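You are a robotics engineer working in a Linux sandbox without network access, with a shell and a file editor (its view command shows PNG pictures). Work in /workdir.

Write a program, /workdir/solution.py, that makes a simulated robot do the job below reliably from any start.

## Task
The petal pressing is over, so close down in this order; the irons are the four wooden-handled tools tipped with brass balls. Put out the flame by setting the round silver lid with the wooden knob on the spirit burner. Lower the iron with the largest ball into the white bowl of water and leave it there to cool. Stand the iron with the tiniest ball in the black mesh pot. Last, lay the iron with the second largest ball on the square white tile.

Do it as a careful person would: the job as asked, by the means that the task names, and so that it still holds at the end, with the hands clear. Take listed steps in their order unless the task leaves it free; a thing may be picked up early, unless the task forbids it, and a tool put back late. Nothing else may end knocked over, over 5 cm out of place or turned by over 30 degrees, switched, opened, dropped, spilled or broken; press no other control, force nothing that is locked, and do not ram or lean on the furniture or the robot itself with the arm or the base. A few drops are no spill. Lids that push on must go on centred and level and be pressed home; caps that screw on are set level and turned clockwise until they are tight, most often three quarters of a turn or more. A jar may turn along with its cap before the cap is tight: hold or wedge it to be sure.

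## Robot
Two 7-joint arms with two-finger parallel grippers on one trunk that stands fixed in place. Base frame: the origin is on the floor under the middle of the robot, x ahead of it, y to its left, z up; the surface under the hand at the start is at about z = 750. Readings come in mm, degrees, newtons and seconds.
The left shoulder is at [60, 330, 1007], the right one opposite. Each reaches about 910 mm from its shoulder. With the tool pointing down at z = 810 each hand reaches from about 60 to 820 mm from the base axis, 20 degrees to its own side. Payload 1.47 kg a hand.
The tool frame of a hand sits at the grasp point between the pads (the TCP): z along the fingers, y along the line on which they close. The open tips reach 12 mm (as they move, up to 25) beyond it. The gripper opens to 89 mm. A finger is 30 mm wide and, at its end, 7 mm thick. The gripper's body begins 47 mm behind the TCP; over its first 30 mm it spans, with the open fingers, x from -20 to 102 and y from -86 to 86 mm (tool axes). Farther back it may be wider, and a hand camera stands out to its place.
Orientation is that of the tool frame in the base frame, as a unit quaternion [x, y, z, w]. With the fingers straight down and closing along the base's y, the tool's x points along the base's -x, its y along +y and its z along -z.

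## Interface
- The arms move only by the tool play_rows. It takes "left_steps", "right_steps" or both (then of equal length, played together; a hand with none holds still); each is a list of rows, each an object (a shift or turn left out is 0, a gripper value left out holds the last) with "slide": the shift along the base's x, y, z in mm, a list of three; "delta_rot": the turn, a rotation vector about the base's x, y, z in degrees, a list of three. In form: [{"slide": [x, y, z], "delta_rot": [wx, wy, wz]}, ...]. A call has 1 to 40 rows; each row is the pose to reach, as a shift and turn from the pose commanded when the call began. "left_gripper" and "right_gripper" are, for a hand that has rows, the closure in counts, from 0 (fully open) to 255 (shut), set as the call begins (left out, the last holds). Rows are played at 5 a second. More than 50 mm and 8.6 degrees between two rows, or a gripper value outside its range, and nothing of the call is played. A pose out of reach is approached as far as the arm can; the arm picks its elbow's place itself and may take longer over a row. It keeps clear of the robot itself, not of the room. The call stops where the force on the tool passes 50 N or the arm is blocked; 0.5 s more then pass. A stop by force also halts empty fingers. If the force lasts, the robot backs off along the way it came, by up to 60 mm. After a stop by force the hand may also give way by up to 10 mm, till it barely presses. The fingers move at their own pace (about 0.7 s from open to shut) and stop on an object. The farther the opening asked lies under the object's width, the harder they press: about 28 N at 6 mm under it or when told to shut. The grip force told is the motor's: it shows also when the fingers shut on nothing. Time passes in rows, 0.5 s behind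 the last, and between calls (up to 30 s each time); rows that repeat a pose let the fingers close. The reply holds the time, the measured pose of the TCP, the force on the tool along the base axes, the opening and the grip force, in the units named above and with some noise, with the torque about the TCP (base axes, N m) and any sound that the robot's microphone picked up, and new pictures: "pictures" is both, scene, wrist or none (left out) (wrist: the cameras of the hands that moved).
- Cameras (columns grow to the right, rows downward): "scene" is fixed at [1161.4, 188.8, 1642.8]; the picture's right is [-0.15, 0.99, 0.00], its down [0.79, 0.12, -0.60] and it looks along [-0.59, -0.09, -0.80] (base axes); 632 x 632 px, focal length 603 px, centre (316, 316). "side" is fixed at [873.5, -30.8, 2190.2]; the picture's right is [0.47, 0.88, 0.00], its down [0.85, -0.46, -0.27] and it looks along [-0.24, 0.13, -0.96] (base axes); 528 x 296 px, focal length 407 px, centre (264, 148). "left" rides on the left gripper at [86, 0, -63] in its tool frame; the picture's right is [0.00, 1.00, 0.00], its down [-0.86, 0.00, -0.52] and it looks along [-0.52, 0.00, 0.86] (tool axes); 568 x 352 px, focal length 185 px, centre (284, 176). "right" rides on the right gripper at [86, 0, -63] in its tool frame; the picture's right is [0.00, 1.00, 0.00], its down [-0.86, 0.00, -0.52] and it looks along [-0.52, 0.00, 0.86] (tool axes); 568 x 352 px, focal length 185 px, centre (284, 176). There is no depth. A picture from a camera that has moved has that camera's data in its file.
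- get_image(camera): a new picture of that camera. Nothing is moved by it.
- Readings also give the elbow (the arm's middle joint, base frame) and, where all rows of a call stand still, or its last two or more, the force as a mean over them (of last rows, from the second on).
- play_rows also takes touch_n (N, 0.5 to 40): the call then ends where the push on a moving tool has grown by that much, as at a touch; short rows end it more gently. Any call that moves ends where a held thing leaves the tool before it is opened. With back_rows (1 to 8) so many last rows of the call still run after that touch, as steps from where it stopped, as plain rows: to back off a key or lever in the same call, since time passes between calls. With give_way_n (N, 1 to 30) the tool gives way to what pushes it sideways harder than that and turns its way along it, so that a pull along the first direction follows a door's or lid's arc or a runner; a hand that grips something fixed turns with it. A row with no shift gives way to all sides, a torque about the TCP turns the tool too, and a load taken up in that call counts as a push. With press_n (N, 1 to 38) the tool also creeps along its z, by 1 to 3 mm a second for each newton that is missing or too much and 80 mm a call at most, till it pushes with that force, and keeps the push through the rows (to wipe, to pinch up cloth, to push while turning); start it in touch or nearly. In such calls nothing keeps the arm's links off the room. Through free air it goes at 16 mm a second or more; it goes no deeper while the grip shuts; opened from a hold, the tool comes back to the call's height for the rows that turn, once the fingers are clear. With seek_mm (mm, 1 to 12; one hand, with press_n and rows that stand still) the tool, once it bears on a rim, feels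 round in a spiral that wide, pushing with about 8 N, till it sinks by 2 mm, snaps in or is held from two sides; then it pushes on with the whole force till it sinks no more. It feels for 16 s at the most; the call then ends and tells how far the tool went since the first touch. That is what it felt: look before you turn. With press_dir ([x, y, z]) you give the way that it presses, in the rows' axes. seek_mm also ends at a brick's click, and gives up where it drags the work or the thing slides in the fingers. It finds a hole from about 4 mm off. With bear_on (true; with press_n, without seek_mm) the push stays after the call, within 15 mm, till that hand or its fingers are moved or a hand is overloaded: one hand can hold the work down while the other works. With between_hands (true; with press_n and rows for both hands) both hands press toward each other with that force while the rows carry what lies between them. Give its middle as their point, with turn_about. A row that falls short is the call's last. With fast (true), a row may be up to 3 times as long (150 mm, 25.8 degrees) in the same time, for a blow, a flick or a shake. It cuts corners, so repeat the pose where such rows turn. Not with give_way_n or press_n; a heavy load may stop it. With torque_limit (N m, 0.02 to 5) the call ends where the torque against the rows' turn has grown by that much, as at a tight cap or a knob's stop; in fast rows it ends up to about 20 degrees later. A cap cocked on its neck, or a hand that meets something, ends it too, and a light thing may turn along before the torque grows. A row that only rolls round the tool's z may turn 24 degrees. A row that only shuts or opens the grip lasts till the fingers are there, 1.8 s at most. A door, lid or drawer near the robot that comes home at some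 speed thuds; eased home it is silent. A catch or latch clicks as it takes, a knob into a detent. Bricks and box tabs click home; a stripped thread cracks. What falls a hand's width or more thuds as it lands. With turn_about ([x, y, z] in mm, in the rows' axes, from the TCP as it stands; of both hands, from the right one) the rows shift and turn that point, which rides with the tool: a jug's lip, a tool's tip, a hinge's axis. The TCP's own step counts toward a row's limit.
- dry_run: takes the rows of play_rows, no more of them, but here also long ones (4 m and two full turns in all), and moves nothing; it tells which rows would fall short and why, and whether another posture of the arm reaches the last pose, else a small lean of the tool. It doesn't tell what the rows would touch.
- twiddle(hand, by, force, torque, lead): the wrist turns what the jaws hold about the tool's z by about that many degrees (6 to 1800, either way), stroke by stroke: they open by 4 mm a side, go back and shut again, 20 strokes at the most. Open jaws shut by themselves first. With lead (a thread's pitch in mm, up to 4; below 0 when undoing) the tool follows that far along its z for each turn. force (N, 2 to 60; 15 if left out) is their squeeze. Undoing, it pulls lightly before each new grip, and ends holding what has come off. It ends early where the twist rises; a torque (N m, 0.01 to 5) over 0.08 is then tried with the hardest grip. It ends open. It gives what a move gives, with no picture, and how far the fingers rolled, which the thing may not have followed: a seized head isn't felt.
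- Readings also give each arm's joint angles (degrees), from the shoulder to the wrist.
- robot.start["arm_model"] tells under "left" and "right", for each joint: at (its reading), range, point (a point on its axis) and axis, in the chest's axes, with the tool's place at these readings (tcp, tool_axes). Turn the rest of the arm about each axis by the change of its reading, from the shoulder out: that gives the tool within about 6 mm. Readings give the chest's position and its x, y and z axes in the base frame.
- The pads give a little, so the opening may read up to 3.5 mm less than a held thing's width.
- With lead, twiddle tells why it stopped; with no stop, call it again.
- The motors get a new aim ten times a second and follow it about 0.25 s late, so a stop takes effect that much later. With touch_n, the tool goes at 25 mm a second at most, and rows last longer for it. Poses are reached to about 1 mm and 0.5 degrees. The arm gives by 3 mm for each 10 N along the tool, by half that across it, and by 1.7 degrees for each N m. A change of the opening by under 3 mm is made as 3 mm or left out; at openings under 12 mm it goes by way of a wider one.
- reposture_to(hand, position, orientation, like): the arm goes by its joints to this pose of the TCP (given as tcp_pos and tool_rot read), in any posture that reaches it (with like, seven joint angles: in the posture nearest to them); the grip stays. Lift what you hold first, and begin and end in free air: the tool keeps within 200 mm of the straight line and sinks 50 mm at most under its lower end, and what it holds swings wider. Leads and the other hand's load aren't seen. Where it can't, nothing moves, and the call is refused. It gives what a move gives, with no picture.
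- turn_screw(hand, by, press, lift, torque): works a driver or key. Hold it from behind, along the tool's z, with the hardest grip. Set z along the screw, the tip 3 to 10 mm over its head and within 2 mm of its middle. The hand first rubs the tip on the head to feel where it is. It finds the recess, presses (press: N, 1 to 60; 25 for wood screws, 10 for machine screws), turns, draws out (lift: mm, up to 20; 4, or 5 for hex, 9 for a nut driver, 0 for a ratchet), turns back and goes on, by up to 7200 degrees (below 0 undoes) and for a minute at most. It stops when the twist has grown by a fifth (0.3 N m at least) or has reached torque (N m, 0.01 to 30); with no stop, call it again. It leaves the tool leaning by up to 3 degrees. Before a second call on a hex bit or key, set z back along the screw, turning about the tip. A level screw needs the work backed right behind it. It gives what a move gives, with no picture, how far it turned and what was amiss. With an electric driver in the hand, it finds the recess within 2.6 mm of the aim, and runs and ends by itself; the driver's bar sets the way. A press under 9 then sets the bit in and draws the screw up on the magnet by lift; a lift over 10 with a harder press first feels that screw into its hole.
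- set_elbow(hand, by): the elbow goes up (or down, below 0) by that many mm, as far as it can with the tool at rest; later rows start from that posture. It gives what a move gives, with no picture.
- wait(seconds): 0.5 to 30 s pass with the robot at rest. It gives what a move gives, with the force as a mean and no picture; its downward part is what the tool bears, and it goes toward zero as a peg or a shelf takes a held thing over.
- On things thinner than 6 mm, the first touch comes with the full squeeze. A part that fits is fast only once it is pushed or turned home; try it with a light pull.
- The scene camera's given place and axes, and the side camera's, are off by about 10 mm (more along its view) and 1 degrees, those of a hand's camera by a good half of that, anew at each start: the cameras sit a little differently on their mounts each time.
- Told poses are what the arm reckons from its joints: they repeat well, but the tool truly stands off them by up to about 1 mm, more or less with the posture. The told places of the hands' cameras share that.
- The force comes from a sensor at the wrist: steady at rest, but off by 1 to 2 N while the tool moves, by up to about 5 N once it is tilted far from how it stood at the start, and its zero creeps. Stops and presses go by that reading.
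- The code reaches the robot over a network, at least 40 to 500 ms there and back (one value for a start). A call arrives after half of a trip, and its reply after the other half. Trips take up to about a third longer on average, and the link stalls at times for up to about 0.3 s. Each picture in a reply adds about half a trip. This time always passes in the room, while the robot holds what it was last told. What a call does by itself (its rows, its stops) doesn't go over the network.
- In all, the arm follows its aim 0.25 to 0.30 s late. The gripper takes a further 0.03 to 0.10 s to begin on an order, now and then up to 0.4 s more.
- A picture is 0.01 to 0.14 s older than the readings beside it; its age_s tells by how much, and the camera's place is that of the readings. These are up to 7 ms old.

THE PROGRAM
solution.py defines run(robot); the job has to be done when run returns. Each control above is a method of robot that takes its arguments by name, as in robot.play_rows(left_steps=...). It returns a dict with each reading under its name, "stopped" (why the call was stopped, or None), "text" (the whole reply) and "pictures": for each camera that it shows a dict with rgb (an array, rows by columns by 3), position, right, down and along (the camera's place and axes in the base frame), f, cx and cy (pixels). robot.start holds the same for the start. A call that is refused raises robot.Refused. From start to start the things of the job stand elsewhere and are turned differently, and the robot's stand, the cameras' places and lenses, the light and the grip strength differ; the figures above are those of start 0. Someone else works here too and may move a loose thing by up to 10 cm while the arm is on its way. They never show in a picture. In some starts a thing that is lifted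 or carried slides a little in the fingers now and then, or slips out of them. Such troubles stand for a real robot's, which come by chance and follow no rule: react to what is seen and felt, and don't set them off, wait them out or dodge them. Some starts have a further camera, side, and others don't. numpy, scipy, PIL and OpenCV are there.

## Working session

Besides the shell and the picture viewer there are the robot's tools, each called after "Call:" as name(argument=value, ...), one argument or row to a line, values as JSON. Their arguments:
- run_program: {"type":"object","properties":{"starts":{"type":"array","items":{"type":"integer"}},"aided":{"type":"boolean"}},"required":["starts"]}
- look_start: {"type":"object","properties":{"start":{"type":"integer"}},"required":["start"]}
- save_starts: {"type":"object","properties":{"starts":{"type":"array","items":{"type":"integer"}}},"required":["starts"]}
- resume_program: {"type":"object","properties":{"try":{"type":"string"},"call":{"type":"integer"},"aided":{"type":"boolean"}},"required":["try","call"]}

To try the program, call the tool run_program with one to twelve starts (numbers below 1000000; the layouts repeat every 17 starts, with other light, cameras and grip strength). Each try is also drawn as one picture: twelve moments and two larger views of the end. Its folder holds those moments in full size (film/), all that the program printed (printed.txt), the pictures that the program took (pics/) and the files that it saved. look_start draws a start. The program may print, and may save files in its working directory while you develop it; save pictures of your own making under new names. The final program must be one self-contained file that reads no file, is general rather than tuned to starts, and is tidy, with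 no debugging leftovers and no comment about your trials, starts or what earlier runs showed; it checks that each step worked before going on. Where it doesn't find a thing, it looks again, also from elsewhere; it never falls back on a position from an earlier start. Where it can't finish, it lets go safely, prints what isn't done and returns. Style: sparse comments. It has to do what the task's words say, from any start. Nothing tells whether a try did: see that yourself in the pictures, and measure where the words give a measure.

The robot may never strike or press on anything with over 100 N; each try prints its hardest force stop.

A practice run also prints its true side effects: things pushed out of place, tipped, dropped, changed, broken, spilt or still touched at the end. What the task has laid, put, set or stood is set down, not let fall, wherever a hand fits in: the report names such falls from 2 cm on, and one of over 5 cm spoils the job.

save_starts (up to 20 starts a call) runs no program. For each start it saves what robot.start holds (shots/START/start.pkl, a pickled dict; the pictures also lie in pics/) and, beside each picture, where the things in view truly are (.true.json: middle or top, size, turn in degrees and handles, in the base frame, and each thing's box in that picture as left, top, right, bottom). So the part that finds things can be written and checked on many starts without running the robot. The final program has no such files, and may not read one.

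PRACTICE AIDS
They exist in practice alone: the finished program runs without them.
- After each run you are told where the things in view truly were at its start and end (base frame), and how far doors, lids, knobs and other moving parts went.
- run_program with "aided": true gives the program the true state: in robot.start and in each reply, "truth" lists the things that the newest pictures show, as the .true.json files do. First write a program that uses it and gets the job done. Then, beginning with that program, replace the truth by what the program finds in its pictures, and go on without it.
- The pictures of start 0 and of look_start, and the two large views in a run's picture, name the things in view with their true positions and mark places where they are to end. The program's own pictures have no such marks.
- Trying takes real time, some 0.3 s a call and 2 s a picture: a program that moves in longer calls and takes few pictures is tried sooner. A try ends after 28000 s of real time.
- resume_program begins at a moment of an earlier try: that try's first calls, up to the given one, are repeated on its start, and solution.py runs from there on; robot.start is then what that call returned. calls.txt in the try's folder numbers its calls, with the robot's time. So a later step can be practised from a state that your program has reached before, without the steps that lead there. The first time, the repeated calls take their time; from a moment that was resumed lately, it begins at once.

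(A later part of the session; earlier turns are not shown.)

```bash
        if name in IRONS:
            return name == min(irons, key=lambda other: abs(irons[other].radius - thing.radius))
        return name != "lid" or all(np.linalg.norm(iron.ball - thing.place) > 22 for iron in irons.values())

    def spot(self, name, views, everywhere=False):
        """Finds a known thing anew in the views; returns it, or None."""
        last = self.things[name]
        kind = type(last)
        options = [fit(last, views, (5, 3, 2.5), kind.tracking)]
        if everywhere or options[0].support < kind.enough + 0.15 or shifted(options[0], last) > 3:
            grid = WORKSPACE if everywhere else Grid(last.place - 230, last.place + 230, 2.0)
            options += [thing for thing in find(kind, views, grid)
                        if options[0].support < kind.enough or shifted(thing, options[0]) > 3]
        options = [thing for thing in options if thing.support >= kind.enough and self.could_be(name, thing)]
        if not options:
            return None
        self.things[name] = max(options, key=lambda thing: thing.support)
        return self.things[name]

    def locate(self, name):
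        """Where a thing is now: seen from here, else from higher up, else from all round."""
        if self.spot(name, self.look()):
            return self.things[name]
        with contextlib.suppress(OutOfReach):
            self.travel(self.arm.pose[0] + 120 * UP, self.arm.pose[1])
        views = self.look()
        if self.spot(name, views, True) or self.spot(name, views[1:]):
            return self.things[name]
        for arm in [self.arm] + [arm for arm in self.arms if arm is not self.arm and not self.hold]:
            self.use(arm)
            before = []
            for view in self.views_from(LOOKOUTS):
                if self.spot(name, [view, *before, *self.look(["scene"])], True) or self.spot(name, [view], True):
                    return self.things[name]
                before = [view]
        raise Trouble(f"the {name} is nowhere to be seen")

    def refresh(self):
        views = self.look(self.cameras)
        for name in self.things:
            if name != "burner":
                self.spot(name, views)

    # ---- moving

    def obstacles(self, *but):
        balls = [thing.balls() for name, thing in self.things.items() if name not in (*but, self.carried)]
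        if self.burning and "burner" in self.things and "burner" not in but:
            balls.append([(*(self.things["burner"].place + height * UP), 35) for height in range(10, 130, 25)])
        return np.vstack([np.zeros((0, 4)), *balls])

    def body(self, pose):
        balls = [hand_balls(*pose, self.arm.gap), finger_balls(*pose, self.arm.gap)]
        return np.vstack(balls + ([self.hold.thing_at(pose).balls()] if self.hold else []))

    def play(self, poses, gap=None, touch=None):
        """Follows the poses; returns whether a touch ended the move."""
        stopped = self.arm.follow(poses, gap, touch)
        if self.hold and (self.arm.gap < 8 or "left the tool" in (stopped or "")):
            name, self.carried, self.hold = self.carried, None, None
            raise Trouble(f"the {name} slipped out of the fingers")
        if stopped and touch is None:
            raise Trouble(stopped)
        return bool(stopped)

    def go(self, p, frame=None, step=15.0, touch=None):
        return self.play(self.arm.line(p, frame, step, 4.0), touch=touch)

    def travel(self, p, frame, gap=None, but=()):
        """Goes to a pose by a way that clears everything on the table."""
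        arm, obstacles = self.arm, self.obstacles(*but)
        pace = (25.0, 5.0) if self.hold else (40.0, 7.5)
        ends = [arm.pose, (p, frame)]
        if np.linalg.norm(p - ends[0][0]) < 15 and np.linalg.norm(rotvec(frame @ ends[0][1].T)) < 8:
            self.play(arm.line(p, frame, *pace), gap)
            return
        for extra in range(0, 241, 30):
            rises = [max(OVER_CLUTTER + extra - lowest(self.body(end)), 0) for end in ends]
            first, second = [(end[0] + rise * UP, end[1]) for end, rise in zip(ends, rises)]
            across = arm.line(*second, *pace, start=first)
            bodies = [self.body(pose) for pose in across]
            if all(lowest(body) > OVER_CLUTTER - 3 and clearance(body, obstacles) > 12 for body in bodies):
                break
        up = arm.line(*first, *pace) if rises[0] else []
        down = arm.line(p, frame, *pace, start=second) if rises[1] else []
        if arm.can_follow(up + across + down):
            self.play(up + across, gap)
        else:
            self.play(arm.line(first[0] + 50 * UP, None, *pace), gap)
            arm.reposture(second[0] + 50 * UP, frame, like=(p, frame))
            down = arm.line(p, frame, *pace)
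        self.play(down)
        if np.linalg.norm(arm.pose[0] - p) > 8:
            raise OutOfReach("the arm fell short")

    def use(self, arm):
        """Makes this the working arm, with the other one out of its way."""
        for other in self.arms:
            if other is not arm:
                self.park(other)
        self.arm = arm

    def park(self, arm):
        self.arm = arm
        spot = np.array([380, 470 * arm.side, TABLE + 370])
        if np.linalg.norm(arm.pose[0] - spot) > 20:
            self.travel(spot, tool_frame(-90 * arm.side), OPEN)

    # ---- taking hold and letting go

    def crowding(self, pose, gap, *but):
        """A cost for how near the hand comes to other things."""
        obstacles = self.obstacles(*but)
        fingers, hand = (clearance(balls(*pose, gap), obstacles) for balls in (finger_balls, hand_balls))
        return max(4 - fingers, 0) + max(15 - hand, 0) / 3

    def grasp(self, name, choose):
        """choose() gives the arm, the opening, and the hand's pose as a function of the thing's."""
        for _ in range(6):
            planned = self.things[name]
            arm, gap, pose_on = choose()
            self.use(arm)
            p, frame = pose_on(planned)
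            self.travel(p + HOVER * UP, frame, gap, but=[name])
            thing = self.locate(name)
            if shifted(thing, planned) > 8 or np.linalg.norm(self.arm.pose[0] - p) > HOVER + 10:
                continue
            p, frame = pose_on(thing)
            self.go(p + (HOVER - 10) * UP, frame)
            touched = self.go(p, frame, 12, touch=5) and arm.pose[0][2] > p[2] + 2.5
            still = fit(thing, self.look([arm.hand], mask_fingers=False), (4, 2.5), type(thing).tracking)
            DEBUG('at grasp', touched, still.x, still.support, shifted(still, thing))
            if touched or still.support < 0.45 or apart(still.place, thing.place) > 4:
                self.go(arm.pose[0] + HOVER * UP)
                self.locate(name)
                continue
            arm.grip(0)
            if 15 < arm.gap < 33:
                self.carried, self.hold = name, Hold(thing, arm.pose)
                return
            arm.grip(gap)
            self.go(arm.pose[0] + HOVER * UP)
        raise Trouble(f"no grip on the {name}")

    def iron_grasps(self, name, stations, tilts):
        """The reachable grasps of an iron as (cost, arm, opening, pose function), the cheapest first."""
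        iron, grasps = self.things[name], []
        styles = [(0.3 * i + 0.5 * j, functools.partial(iron_grasp, station, tilt))
                  for i, station in enumerate(stations) for j, tilt in enumerate(tilts)]
        for arm in self.arms:
            strains = arm.model.postures([pose_on(iron) for _, pose_on in styles])[1]
            for strain, (cost, pose_on) in zip(strains, styles):
                crowding, gap = min((self.crowding(pose_on(iron), gap, name) + (46 - gap) / 20, gap)
                                    for gap in (46, 40, 35))
                if np.isfinite(strain):
                    grasps.append((strain + cost + crowding, arm, gap, pose_on))
        if not grasps:
            raise OutOfReach(f"the {name} is out of reach")
        return sorted(grasps, key=lambda grasp: grasp[0])

    def lift_iron(self, swings):
        """A heavy ball swings down till the handle bears on the hand, so the handle is raised about it first."""
        if swings:
            hold = self.hold
            slack = max(np.degrees(np.arccos(hold.thing.axis @ hold.frame[:, 2])) - 41, 0)
            self.play(arc(self.arm.pose, hold.pivot, hold.thing.ball, slack))
            turn = hold.pointing(hold.thing.x[3], hold.thing.x[4] - slack)
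            self.hold = Hold(hold.thing.moved(hold.thing.ball - turn @ hold.thing.ball, turn), self.arm.pose)
        self.go(self.arm.pose[0] + 75 * UP)
        self.inspect_hold()

    def inspect_hold(self):
        """Measures how the thing sits in the fingers; returns how far it is from where it was thought to be."""
        for _ in range(2):
            views, pose = self.look(mask_fingers=False), self.arm.pose
            hold = Hold(self.hold.thing_at(pose), pose)
            expected, frame = hold.thing, pose[1]
            if isinstance(expected, Iron):
                places, axes = [], []
                for angle in range(-24, 67, 3):
                    turn = rot(frame[:, 1] * -angle)
                    for slide, sink in itertools.product(range(-20, 33, 4), (-4, 0, 4, 8)):
                        axes.append(turn @ expected.axis)
                        places.append(hold.pivot + turn @ (expected.place - hold.pivot)
                                      + slide * axes[-1] + sink * frame[:, 2])
                thing = best_iron(places, axes, expected.radius, views)
            else:
                fits = []
                for angle, sink in ((0, 0), (0, 6), (-15, 3), (15, 3), (-30, 3), (30, 3)):
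                    turn = rot(frame[:, 1] * angle)
                    guess = expected.moved(expected.place - turn @ expected.place + sink * frame[:, 2], turn)
                    fits.append(fit(guess, views, (5, 3, 2), (3, 3, 3, 0.1, 0.1)))
                thing = max(fits, key=lambda lid: lid.support - np.linalg.norm(lid.mouth - expected.mouth) / 150)
            DEBUG('hold', expected.x, thing.x, thing.support, thing.seen)
            if thing.support * thing.seen > 0.4:
                self.hold = Hold(thing, pose)
                return float(np.abs(thing.balls() - expected.balls()).max())
            self.go(pose[0] + 25 * UP)
        raise Trouble(f"the {self.carried} isn't seen in the hand")

    def bring_over(self, name, plan):
        """Carries to the pose that plan() gives, until the goal and the hold are as they were planned for."""
        for _ in range(6):
            planned, pose = self.things[name], plan()
            self.travel(*pose, but=[name])
            slid = self.inspect_hold()
            moved = shifted(self.locate(name), planned)
            if slid < 8 and moved < 8 and np.linalg.norm(self.arm.pose[0] - pose[0]) < 10:
                return
        raise Trouble(f"could not line up with the {name}")

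    def let_go(self, gap, retreat):
        self.things[self.carried] = self.hold.thing_at(self.arm.pose)
        self.carried = self.hold = None
        for opening in np.arange(self.arm.gap + 5, gap - 4, 10):
            self.arm.grip(opening)
        self.arm.grip(gap)
        self.go(self.arm.pose[0] + retreat, step=12)

    def lying_pose(self, middle, yaw):
        """The hand's pose with the held iron lying level there, and the iron's pivot and ball."""
        iron, hold, along = self.hold.thing, self.hold, direction(yaw)
        pivot, ball = (middle + along * ((point - iron.middle) @ iron.axis) for point in (hold.pivot, iron.ball))
        return hold.pose_for(hold.pivot, pivot, tool_frame(yaw, self.grasp_tilt()) @ hold.frame.T), pivot, ball

    def grasp_tilt(self):
        return float(np.clip(90 - np.degrees(np.arccos(self.hold.thing.axis @ self.hold.frame[:, 2])), -10, 20))

    def laying_poses(self, middle, yaw):
        """From the ball's touching down to the handle's."""
        pose, pivot, ball = self.lying_pose(middle, yaw)
        return arc(pose, pivot, ball, max(-self.hold.thing_at(pose).x[4], 0))[::-1]

    def lay_iron(self, middle, yaw):
        poses = [(p + 2 * UP, frame) for p, frame in self.laying_poses(middle, yaw)]
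        self.travel(poses[0][0] + 40 * UP, poses[0][1])
        if self.go(*poses[0], step=10, touch=6) and self.arm.pose[0][2] > poses[0][0][2] + 8:
            raise Trouble("something is in the way")
        self.play(poses, touch=6)
        self.go(self.arm.pose[0] - 8 * UP, step=1.5, touch=3)
        self.let_go(42, 70 * UP)

    def put_back(self):
        """Sets down what is held where it was taken from, and leaves the hand open and clear."""
        if self.hold:
            home = self.things[self.carried]
            if isinstance(home, Iron):
                self.lay_iron(home.middle, home.x[3])
            else:
                p, frame = self.hold.pose_for(self.hold.thing.place, home.place, np.eye(3))
                self.travel(p + 20 * UP, frame)
                self.go(p - 10 * UP, step=3, touch=3)
                self.let_go(42, 70 * UP)
        elif lowest(self.body(self.arm.pose)) < TABLE + 150:
            self.go(self.arm.pose[0] + 60 * UP)
        self.arm.grip(OPEN)

    # ---- the lid

    def choose_lid_grasp(self):
        lid, seat, options = self.things["lid"], self.things["burner"].place + 30 * UP, []
        yaws = np.arange(0, 360, 20)
        for arm in self.arms:
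            poses = [lid_grasp(yaw, lid) for yaw in yaws] + [(seat, tool_frame(yaw)) for yaw in yaws]
            strains = arm.model.postures(poses)[1].reshape(2, -1).sum(0)
            for yaw, strain, pose in zip(yaws, strains, poses):
                hides_burner = abs(np.cos(np.radians(yaw - azimuth(seat - lid.place))))
                options.append((strain + hides_burner + self.crowding(pose, 50, "lid"), arm, yaw))
        cost, arm, yaw = min(options, key=lambda option: option[0])
        if not np.isfinite(cost):
            raise OutOfReach("the lid or the burner is out of reach")
        return arm, 50, functools.partial(lid_grasp, yaw)

    def lid_pose(self, offset):
        """The hand's pose with the lid level and this far from its seat."""
        lid = self.hold.thing
        turn = turn_between(lid.axis, UP) if elevation(lid.axis) < 87 else np.eye(3)
        return self.hold.pose_for(lid.mouth, self.things["burner"].seat + offset, turn)

    def lid_is_on(self, lid):
        seat = self.things["burner"].seat
        return apart(lid.mouth, seat) < 8 and abs(lid.mouth[2] - seat[2]) < 5

    def seat_lid(self):
        for miss in np.vstack([[0, 0], [0, 0], circle(3.5, 6)]):
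            p, frame = self.lid_pose(np.append(miss, 0))
            self.go(p + 20 * UP, frame, touch=5)
            if not self.go(p - 8 * UP, frame, step=2, touch=3):
                self.go(p + 60 * UP, frame)
                return False
            self.inspect_hold()
            if self.lid_is_on(self.hold.thing):
                return True
            self.go(self.arm.pose[0] + 15 * UP)
        return False

    def cover_burner(self):
        if not self.lid_is_on(self.things["lid"]):
            self.grasp("lid", self.choose_lid_grasp)
            self.go(self.arm.pose[0] + 40 * UP)
            self.inspect_hold()
            sideways = self.arm.pose[1][:, 1] * (1, 1, 0)
            sideways *= np.sign(sideways @ (self.arm.pose[0] - self.things["burner"].place))
            for _ in range(3):
                self.bring_over("burner", lambda: self.lid_pose(95 * sideways + 55 * UP))
                self.go(*self.lid_pose(45 * UP))
                if self.seat_lid():
                    break
            else:
                raise Trouble("the lid doesn't go onto the burner")
            self.let_go(42, 90 * UP)
        if not self.lid_is_on(self.locate("lid")):
            raise Trouble("the lid isn't on the burner")
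        if self.flame_shows():
            self.arm.call("wait", seconds=3)
            if self.flame_shows():
                raise Trouble("the flame still burns")
        self.burning = False

    def flame_shows(self):
        points = self.things["burner"].place + np.outer(np.linspace(35, 60, 10), UP)
        shares = [view.sample(view.layers["wood"], view.project(points)[None]).mean()
                  for view in self.look(self.cameras) if view.sees(points).all()]
        DEBUG('flame', shares)
        return min(shares, default=0) > 0.5

    # ---- the bowl

    def quench_pose(self, hold, yaw, height):
        bowl, iron = self.things["bowl"], hold.thing
        rest = bowl.place + 4 * direction(yaw) + (iron.radius - Bowl.DEPTH + height) * UP
        return hold.pose_for(iron.ball, rest, hold.pointing(yaw, -36.5))

    def quench_yaw(self):
        """The heading in the bowl that is easy on the arm and keeps the handle clear of the work to come."""
        yaws = np.arange(0, 360, 15)
        poses = [self.quench_pose(self.hold, yaw, 0) for yaw in yaws]
        costs = self.arm.model.postures(poses)[1] + np.abs(wrap(yaws - self.hold.thing.x[3])) / 120
        later = [self.things[name].station(s) for name in ("tiny iron", "medium iron") for s in (0, 100, 200)]
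        later += [self.things["tile"].place, self.things["pot"].place, self.things["pot"].place - (150, 0, 0)]
        for i, pose in enumerate(poses):
            room = min(apart(self.hold.thing_at(pose).station(20), spot) for spot in later)
            costs[i] += self.crowding(pose, 50, "bowl") + 3 * ramp(room, 170, 50)
        if not np.isfinite(costs.min()):
            raise OutOfReach("the bowl is out of reach")
        return yaws[costs.argmin()]

    def is_in_bowl(self, name):
        bowl, radius = self.things["bowl"], self.things[name].radius
        places, axes = [], []
        for yaw, beyond in itertools.product(range(0, 360, 2), (-8, 0, 8, 16)):
            axes.append(direction(yaw, -32 + 0.45 * beyond))
            ball = bowl.place + beyond * direction(yaw) + (radius - Bowl.DEPTH) * UP
            places.append(ball - axes[-1] * (Iron.SHAFT_END + radius - Iron.NECK))
        iron = best_iron(places, axes, radius, self.look())
        DEBUG('in bowl', iron.x, iron.ball, iron.support, iron.seen)
        if iron.support < 0.5 or apart(iron.ball, bowl.place) > 30 or iron.ball[2] > bowl.place[2] - 20:
            return False
        self.things[name] = iron
        return True

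    def quench(self, name="large iron"):
        self.grasp(name, lambda: self.iron_grasps(name, (82, 74, 90), (10, 0, 22))[0][1:])
        self.lift_iron(swings=True)
        self.bring_over("bowl", lambda: self.quench_pose(self.hold, self.quench_yaw(), 68))
        yaw = self.hold.thing.x[3]
        self.go(*self.quench_pose(self.hold, yaw, 60))
        if not self.go(*self.quench_pose(self.hold, yaw, 8), step=8, touch=3):
            self.go(*self.quench_pose(self.hold, yaw, -4), step=1.5, touch=2)
        if self.arm.pose[0][2] > self.quench_pose(self.hold, yaw, 12)[0][2]:
            raise Trouble("the iron met something above the bowl's bottom")
        self.let_go(50, 100 * UP)
        if not self.is_in_bowl(name):
            raise Trouble("the iron isn't in the bowl")

    # ---- the pot

    def standing_poses(self, arm, hold):
        """Poses that stand the iron on the pot's floor, leaning a little, as (cost, pose), the cheapest first."""
        pot, iron, poses = self.things["pot"], hold.thing, []
        outward = unit(pot.place - arm.model.shoulder)
        for yaw, roll in itertools.product(range(0, 360, 20), range(0, 360, 15)):
            axis = direction(yaw, -72)
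            turn = rot(axis * roll) @ turn_between(iron.axis, axis)
            fingers = turn @ hold.frame[:, 2]
            if fingers[2] < -0.2 and fingers @ outward > 0.1:
                poses.append(self.standing_pose(hold, turn))
        if not poses:
            return []
        places, frames = (np.array(part) for part in zip(*poses))
        joints, costs = arm.model.postures(poses)
        costs += arm.model.solve(places + Pot.ENTRY * UP, frames, joints)[1]
        obstacles = self.obstacles()
        for i in np.flatnonzero(np.isfinite(costs)):
            balls = arm.model.balls(joints[i], 60)
            room = min(clearance(balls, obstacles), lowest(balls) - TABLE - 45)
            costs[i] += 2 * ramp(room, 30, 5) if room > 5 else np.inf
        return [(costs[i], poses[i]) for i in np.argsort(costs) if np.isfinite(costs[i])]

    def standing_pose(self, hold, turn):
        iron = hold.thing
        foot = self.things["pot"].place + 12 * direction(azimuth(turn @ iron.axis)) + (iron.radius - Pot.DEPTH) * UP
        return hold.pose_for(iron.ball, foot, turn)

    def choose_standing_grasp(self, name):
        options, grasps = [], self.iron_grasps(name, (42, 32), (35, 22, 45, 10))
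        for arm in self.arms:
            for cost, _, gap, pose_on in [grasp for grasp in grasps if grasp[1] is arm]:
                poses = self.standing_poses(arm, Hold(self.things[name], pose_on(self.things[name])))
                if poses:
                    options.append((cost + poses[0][0], arm, gap, pose_on))
                    break
        DEBUG('stand options', [(round(o[0], 2), o[1].hand, o[2], o[3].args) for o in options])
        return min(options or grasps, key=lambda option: option[0])[1:]

    def pose_over_pot(self):
        here = self.arm.pose[1]
        options = self.standing_poses(self.arm, self.hold)
        if not options:
            raise OutOfReach("the pot is out of reach")
        p, frame = min(options, key=lambda o: o[0] + np.linalg.norm(rotvec(o[1][1] @ here.T)) / 200)[1]
        return p + Pot.ENTRY * UP, frame

    def is_in_pot(self, name):
        pot, radius = self.things["pot"], self.things[name].radius
        places, axes = [], []
        for yaw, beyond, skew in itertools.product(range(0, 360, 4), range(0, 35, 4), (-12, 0, 12)):
            axes.append(direction(yaw, -74 + 0.52 * beyond))
            ball = pot.place + beyond * direction(yaw) + skew * direction(yaw + 90) + (radius - Pot.DEPTH) * UP
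            places.append(ball - axes[-1] * (Iron.SHAFT_END + radius - Iron.NECK))
        iron = best_iron(places, axes, radius, self.look())
        DEBUG('in pot', iron.x, iron.ball, iron.support, iron.seen)
        if iron.support < 0.3 or apart(iron.ball, pot.place) > 45 or iron.x[4] > -45:
            return False
        self.things[name] = iron
        return True

    def stand_in_pot(self, name="tiny iron"):
        self.grasp(name, lambda: self.choose_standing_grasp(name))
        self.lift_iron(swings=False)
        self.bring_over("pot", self.pose_over_pot)
        p, frame = self.standing_pose(self.hold, np.eye(3))
        self.go(p + (Pot.ENTRY - 8) * UP, frame)
        if not self.go(p + 8 * UP, frame, step=8, touch=3):
            self.go(p - 8 * UP, frame, step=1.5, touch=2)
        if self.arm.pose[0][2] > p[2] + 14:
            self.go(p + Pot.ENTRY * UP, frame)
            raise Trouble("the iron met something above the pot's floor")
        self.let_go(60, -65 * frame[:, 2])
        if not self.is_in_pot(name):
            raise Trouble("the iron isn't in the pot")

    # ---- the tile

    def tile_place(self):
        """The iron goes along the diagonal that suits the arm best."""
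        tile = self.things["tile"]
        middle, yaws = tile.place + Iron.THICKEST * UP, tile.x[3] + np.arange(45, 360, 90)
        poses = [self.lying_pose(middle, yaw)[0] for yaw in yaws]
        costs = self.arm.model.postures(poses)[1] + np.abs(wrap(yaws - self.hold.thing.x[3])) / 120
        costs += [self.crowding(pose, 42) for pose in poses]
        if not np.isfinite(costs.min()):
            raise OutOfReach("the tile is out of reach")
        return middle, yaws[costs.argmin()]

    def pose_over_tile(self):
        p, frame = self.laying_poses(*self.tile_place())[0]
        return p + 65 * UP, frame

    def is_on_tile(self, name):
        iron, tile = self.locate(name), self.locate("tile")
        ends = (np.array([iron.station(13), iron.ball]) - tile.place) @ rot(UP * tile.x[3])
        return np.abs(ends[:, :2]).max() < Tile.HALF - 5 and np.abs(ends[:, 2] - Iron.THICKEST).max() < 8

    def lay_on_tile(self, name="medium iron"):
        self.grasp(name, lambda: self.iron_grasps(name, (92, 82, 72), (10, 0, 22))[0][1:])
        self.lift_iron(swings=False)
        self.bring_over("tile", self.pose_over_tile)
        self.lay_iron(*self.tile_place())
        if not self.is_on_tile(name):
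            raise Trouble("the iron isn't on the tile")

    # ---- all together

    def attempt(self, title, step):
        for _ in range(5):
            try:
                self.refresh()
                step()
                return True
            except (Trouble, self.robot.Refused) as trouble:
                print(f"{title}: {trouble}")
            with contextlib.suppress(Trouble, self.robot.Refused):
                self.put_back()
        return False


def run(robot):
    job = Job(robot)
    steps = [("lid on the burner", job.cover_burner), ("largest iron into the bowl", job.quench),
             ("tiniest iron into the pot", job.stand_in_pot), ("second largest iron onto the tile", job.lay_on_tile)]
    try:
        job.survey()
        while steps and job.attempt(*steps[0]):
            steps.pop(0)
        job.park(job.arm)
    except (Trouble, robot.Refused) as trouble:
        print(trouble)
    print("Not done: " + "; ".join(title for title, _ in steps) if steps else "Done.")
E
python3 - <<'E'
def edit(f,*prs):
    s=open(f).read()
    for a,b in prs:
        assert s.count(a)==1,(s.count(a),a)
        s=s.replace(a,b)
    open(f,'w').write(s)
import inspect
edit('src/p0_head.py',("import functools","import contextlib\nimport functools"))
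edit('src/p3_arm.py',('''def finger_reach(''','''class OutOfReach(Trouble):
    """No posture of the arm gets there."""


def finger_reach('''),('''    def move(self, p, frame=None, step=35.0, turn=7.0, gap=None, touch=None):
        return self.follow(self.line(p, frame, step, turn), gap, touch)
''','''    def reposture(self, p, frame, like):
        """Goes to a pose by the joints, in a posture that suits the pose like."""
        joints = self.model.postures([like])[0][0]
        try:
            self.call("reposture_to", hand=self.hand, position=p.tolist(), like=joints.tolist(),
                      orientation=Rotation.from_matrix(frame).as_quat().tolist())
        except self.robot.Refused as refusal:
            raise OutOfReach(str(refusal)) from refusal
'''))
edit('src/p2_things.py',("    spread = (20, 20, 6, 10, 4, 3)\n","    spread, tracking = (20, 20, 6, 10, 4, 3), (5, 5, 1, 5, 1, 0.3)\n"),
("    level, spread, any_edge = TABLE + 32, (20, 20, 6, 0.05, 0.05), 0.45\n","    level, any_edge = TABLE + 32, 0.45\n    spread, tracking = (20, 20, 6, 0.05, 0.05), (5, 5, 1, 0.01, 0.01)\n"),
("    level, spread = TABLE + 47, (20, 20, 3)\n","    level = TABLE + 47\n    spread, tracking = (20, 20, 3), (0.7, 0.7, 0.2)\n"),
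("    FLAMES = 27.2\n","    FLAMES, NECK = 27.2, 15.0\n\n    @property\n    def seat(self):\n        return self.place - self.NECK * UP\n"),
("    level, spread, any_edge = TABLE + 55, (20, 20, 1.5), 0.45\n","    level, any_edge = TABLE + 55, 0.45\n    spread, tracking = (20, 20, 0.5), (5, 5, 0.1)\n"),
("    level, spread = TABLE + 97, (20, 20, 1.5)\n","    level = TABLE + 97\n    spread, tracking = (20, 20, 0.5), (5, 5, 0.1)\n"),
("RADIUS, DEPTH = 40.7, 93.0","RADIUS, DEPTH, ENTRY = 40.7, 93.0, 118.0"),
("    level, turns, spread = TABLE + 8, range(0, 90, 3), (20, 20, 1, 10)\n","    level, turns = TABLE + 8, range(0, 90, 3)\n    spread, tracking = (20, 20, 0.3, 10), (5, 5, 0.1, 5)\n"))
E
cat > ed.py <<'E'
def edit(f,*prs):
    s=open(f).read()
    for a,b in prs:
        assert s.count(a)==1,(s.count(a),a)
        s=s.replace(a,b)
    open(f,'w').write(s)
E
cat > devwrap.py <<'E'


# ---- dev wrapper
import pickle, time, traceback, sys
np.set_printoptions(precision=1, suppress=True, linewidth=200, legacy='1.25')
_LOG = open('log.txt', 'w'); _S = dict(t=0); _T = {}; _SH = []
def DEBUG(*a): print(_S['t'], *a, file=_LOG, flush=True)
_NAMES = {'lid': 'snuffer lid', 'burner': 'spirit burner', 'bowl': 'water bowl', 'pot': 'pen pot', 'tile': 'ceramic tile', **{n: n.replace(' ', ' ball ') for n in IRONS}}
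def _err(name, th):
    t = _T.get(_NAMES[name])
    if t is None or th is None: return ''
    c = np.array(t.get('top', t.get('centre')))
    m = th.middle + 1.2 * th.axis if name in IRONS else th.place - 13 * th.axis if name == 'lid' else th.place - UP * {'burner': 21, 'bowl': 27, 'pot': 48, 'tile': 0 if 'top' in t else 4}[name]
    return f"ERR {m - c} true {c} {t['yaw']} {t.get('tilt')}" + (' BIG' if np.abs(m - c).max() > 3.5 else '')
class _Proxy:
    def __init__(s, r):
        s.r = r; s.start = r.start; s.Refused = r.Refused; s.note(r.start)
    def note(s, o):
        for t in o.get('truth', []): _T[t['name']] = t
        _S.update({k: v for k, v in o.items() if k not in ('pictures', 'text', 'truth', 'arm_model')})
    def __getattr__(s, n):
        def f(**k):
            try: o = getattr(s.r, n)(**k)
            except s.Refused as e: DEBUG('REFUSED', n, e); raise
            s.note(o)
            if n in ('play_rows', 'reposture_to', 'wait'):
                h = k.get('hand') or ('left' if 'left_steps' in k else 'right')
                who = '<'.join(x.name for x in traceback.extract_stack()[-2::-1] if x.name not in ('call', 'follow', 'play', 'go'))[:44]
                DEBUG('  mv' if n == 'play_rows' else n.upper(), who, h[0], len(k.get(h + '_steps', [])), o[h + '_tcp_pos'], 'F', o[h + '_force'], 'gap', o[h + '_finger_gap'], o[h + '_grasp_force'], np.round(o[h + '_joint angles']).astype(int), (o['stopped'] or '').replace('the force on the tool changed by as much as was asked', 'TOUCH')[:90], [l for l in o['text'].split('\n') if 'sound' in l or 'heard' in l] or '')
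            return o
        return f
_view = Job.view
def _v(self, name, picture, mask_fingers=True):
    v = _view(self, name, picture, mask_fingers)
    st = [x.name for x in traceback.extract_stack()]
    tag = 'survey' if 'survey' in st else '/'.join(x for x in st[st.index('attempt') + 1:-1] if x not in ('look', '<listcomp>', '<lambda>') and x[0] != '_') if 'attempt' in st else 'other'
    _SH.append(dict(picture, rgb=cv2.imencode('.png', np.asarray(picture['rgb'], np.uint8))[1], clear=np.packbits(v.clear > .5), cam=name, tag=tag, state=dict(_S), truth=dict(_T), things={k: t.x for k, t in self.things.items()}, carried=self.carried, hold=self.hold and self.hold.thing_at(self.arm.pose).x, arm=self.arm.hand))
    v.index = len(_SH) - 1
    return v
Job.view = _v
_spot = Job.spot
def _sp(self, name, views, everywhere=False):
    last = self.things[name]; r = _spot(self, name, views, everywhere)
    DEBUG('spot', name, [v.index for v in views], 'NONE' if r is None else f'{r.x} sup {r.support:.2f} seen {r.seen:.1f}' + (f' MOVED {shifted(r, last):.0f}' if shifted(r, last) > 5 else ''), _err(name, r))
    return r
Job.spot = _sp
_ih = Job.inspect_hold
def _i(self, *a, **k):
    r = _ih(self, *a, **k); DEBUG('held', self.carried, len(_SH) - 1, 'SLID' if r > 4 else 'slid', round(r, 1), _err(self.carried, self.hold.thing)); return r
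Job.inspect_hold = _i
_sv = Job.survey
def _s(self):
    _sv(self)
    for k, t in self.things.items(): DEBUG('found', k, t.x, round(t.support, 2), _err(k, t))
    _S['cams'] = {k: (c.mount, c.gains) for k, c in self.cameras.items()}; DEBUG('mounts', {k: c.mount for k, c in self.cameras.items()})
Job.survey = _s
_run = run; _print = print
def print(*a, **k):
    if 'file' not in k: DEBUG('PRINT', *a)
    _print(*a, **k)
def run(robot):
    try: _run(_Proxy(robot))
    finally:
        DEBUG('cpu', time.process_time()); pickle.dump(dict(shots=_SH, cams=_S.get('cams'), start={k: v for k, v in robot.start.items() if k != 'pictures'}), open('shots.pkl', 'wb'))
E
cat > build.sh <<'E'
#!/bin/bash
cd /workdir
if [ "$1" = final ]; then cat src/p*.py | grep -v 'DEBUG' > solution.py; else cat src/p*.py devwrap.py > solution.py; fi
python3 -m py_compile solution.py && wc -l solution.py
E
chmod +x build.sh; ./build.sh
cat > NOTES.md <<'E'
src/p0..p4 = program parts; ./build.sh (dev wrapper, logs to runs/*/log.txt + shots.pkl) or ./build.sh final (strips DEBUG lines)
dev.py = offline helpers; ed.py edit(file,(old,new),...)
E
```

```text
1545 solution.py
```

Call:
run_program(
  starts=[16],
  aided=true,
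)

```text
start 16: the program ran to its end; ended at 335 s after 229 calls; force stops 0; side effects: none; picture: runs/006_start16/film.png
truly, at the start (base frame, mm): snuffer lid middle [347.0, 61.0, 769.0], turned 89.0 degrees; spirit burner middle [401.0, -160.0, 776.0], turned 109.0 degrees; large ball iron middle [286.0, -58.0, 770.0], turned 127.0 degrees; water bowl middle [496.0, 14.0, 778.0], turned 89.0 degrees; tiny ball iron middle [273.0, 245.0, 763.0], turned 88.0 degrees; pen pot middle [902.0, 40.0, 799.0], turned -173.0 degrees; medium ball iron middle [327.0, 235.0, 764.0], turned 90.0 degrees; ceramic tile top [475.0, 214.0, 758.0], turned 89.0 degrees; dial middle [371.0, 391.0, 798.0], turned to 0.0 degrees (shut 0.0, open 355.0); sponge middle [472.0, 379.0, 766.0]; ceramic tile middle [475.0, 214.0, 754.0], turned 89.0 degrees; kitchen timer middle [371.0, 391.0, 767.0], turned 89.0 degrees; long lighter middle [613.0, 159.0, 760.0], turned 89.0 degrees; silk petal middle [477.0, -209.0, 757.0], its own corners [[497.0, -224.0, 758.0], [501.0, -198.0, 757.0], [460.0, -191.0, 757.0], [460.0, -238.0, 760.0]], 100% lying open; glass board middle [371.0, -284.0, 753.0], turned 89.0 degrees; silk petal middle [479.0, -241.0, 756.0], its own corners [[497.0, -257.0, 756.0], [499.0, -223.0, 756.0], [467.0, -223.0, 757.0], [452.0, -256.0, 757.0]], 100% lying open
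truly, at the end (base frame, mm): snuffer lid middle [402.0, -160.0, 801.0], turned 96.0 degrees; spirit burner middle [400.0, -161.0, 776.0], turned 109.0 degrees; large ball iron middle [432.0, -23.0, 822.0], turned -150.0 degrees; water bowl middle [496.0, 14.0, 778.0], turned 89.0 degrees; tiny ball iron middle [889.0, 49.0, 835.0], turned 129.0 degrees; pen pot middle [902.0, 40.0, 799.0], turned -173.0 degrees; medium ball iron middle [477.0, 213.0, 772.0], turned 134.0 degrees; ceramic tile top [475.0, 214.0, 758.0], turned 89.0 degrees; dial middle [371.0, 391.0, 798.0], turned to 0.0 degrees (shut 0.0, open 355.0); silk petal middle [328.0, -378.0, 798.0], its own corners [[349.0, -398.0, 797.0], [350.0, -355.0, 799.0], [314.0, -342.0, 801.0], [308.0, -407.0, 797.0]], 100% lying open; kitchen timer middle [371.0, 391.0, 767.0], turned 89.0 degrees; pressing cushion middle [313.0, -351.0, 775.0]; cupped petal middle [341.0, -569.0, 762.0], its own corners [[366.0, -586.0, 765.0], [360.0, -539.0, 764.0], [318.0, -558.0, 762.0], [317.0, -579.0, 772.0]], 96% lying open; sponge middle [472.0, 379.0, 766.0]; cupped petal middle [362.0, -575.0, 757.0], its own corners [[377.0, -593.0, 762.0], [375.0, -541.0, 766.0], [343.0, -559.0, 756.0], [339.0, -595.0, 759.0]], 100% lying open; cupped petal middle [358.0, -583.0, 757.0], its own corners [[373.0, -603.0, 766.0], [382.0, -550.0, 768.0], [341.0, -566.0, 754.0], [338.0, -598.0, 761.0]], 100% lying open
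truly, parts that move: dial turns from 0 (shut) to 355 (open) degrees: 0 at the start, 0 to 0 on the way, 0 at the end; lighter trigger slides from 0 (shut) to 8 (open) mm: -0 at the start, -0 to -0 on the way, -0 at the end
lid on the burner: the lid doesn't go onto the burner
Done.
```

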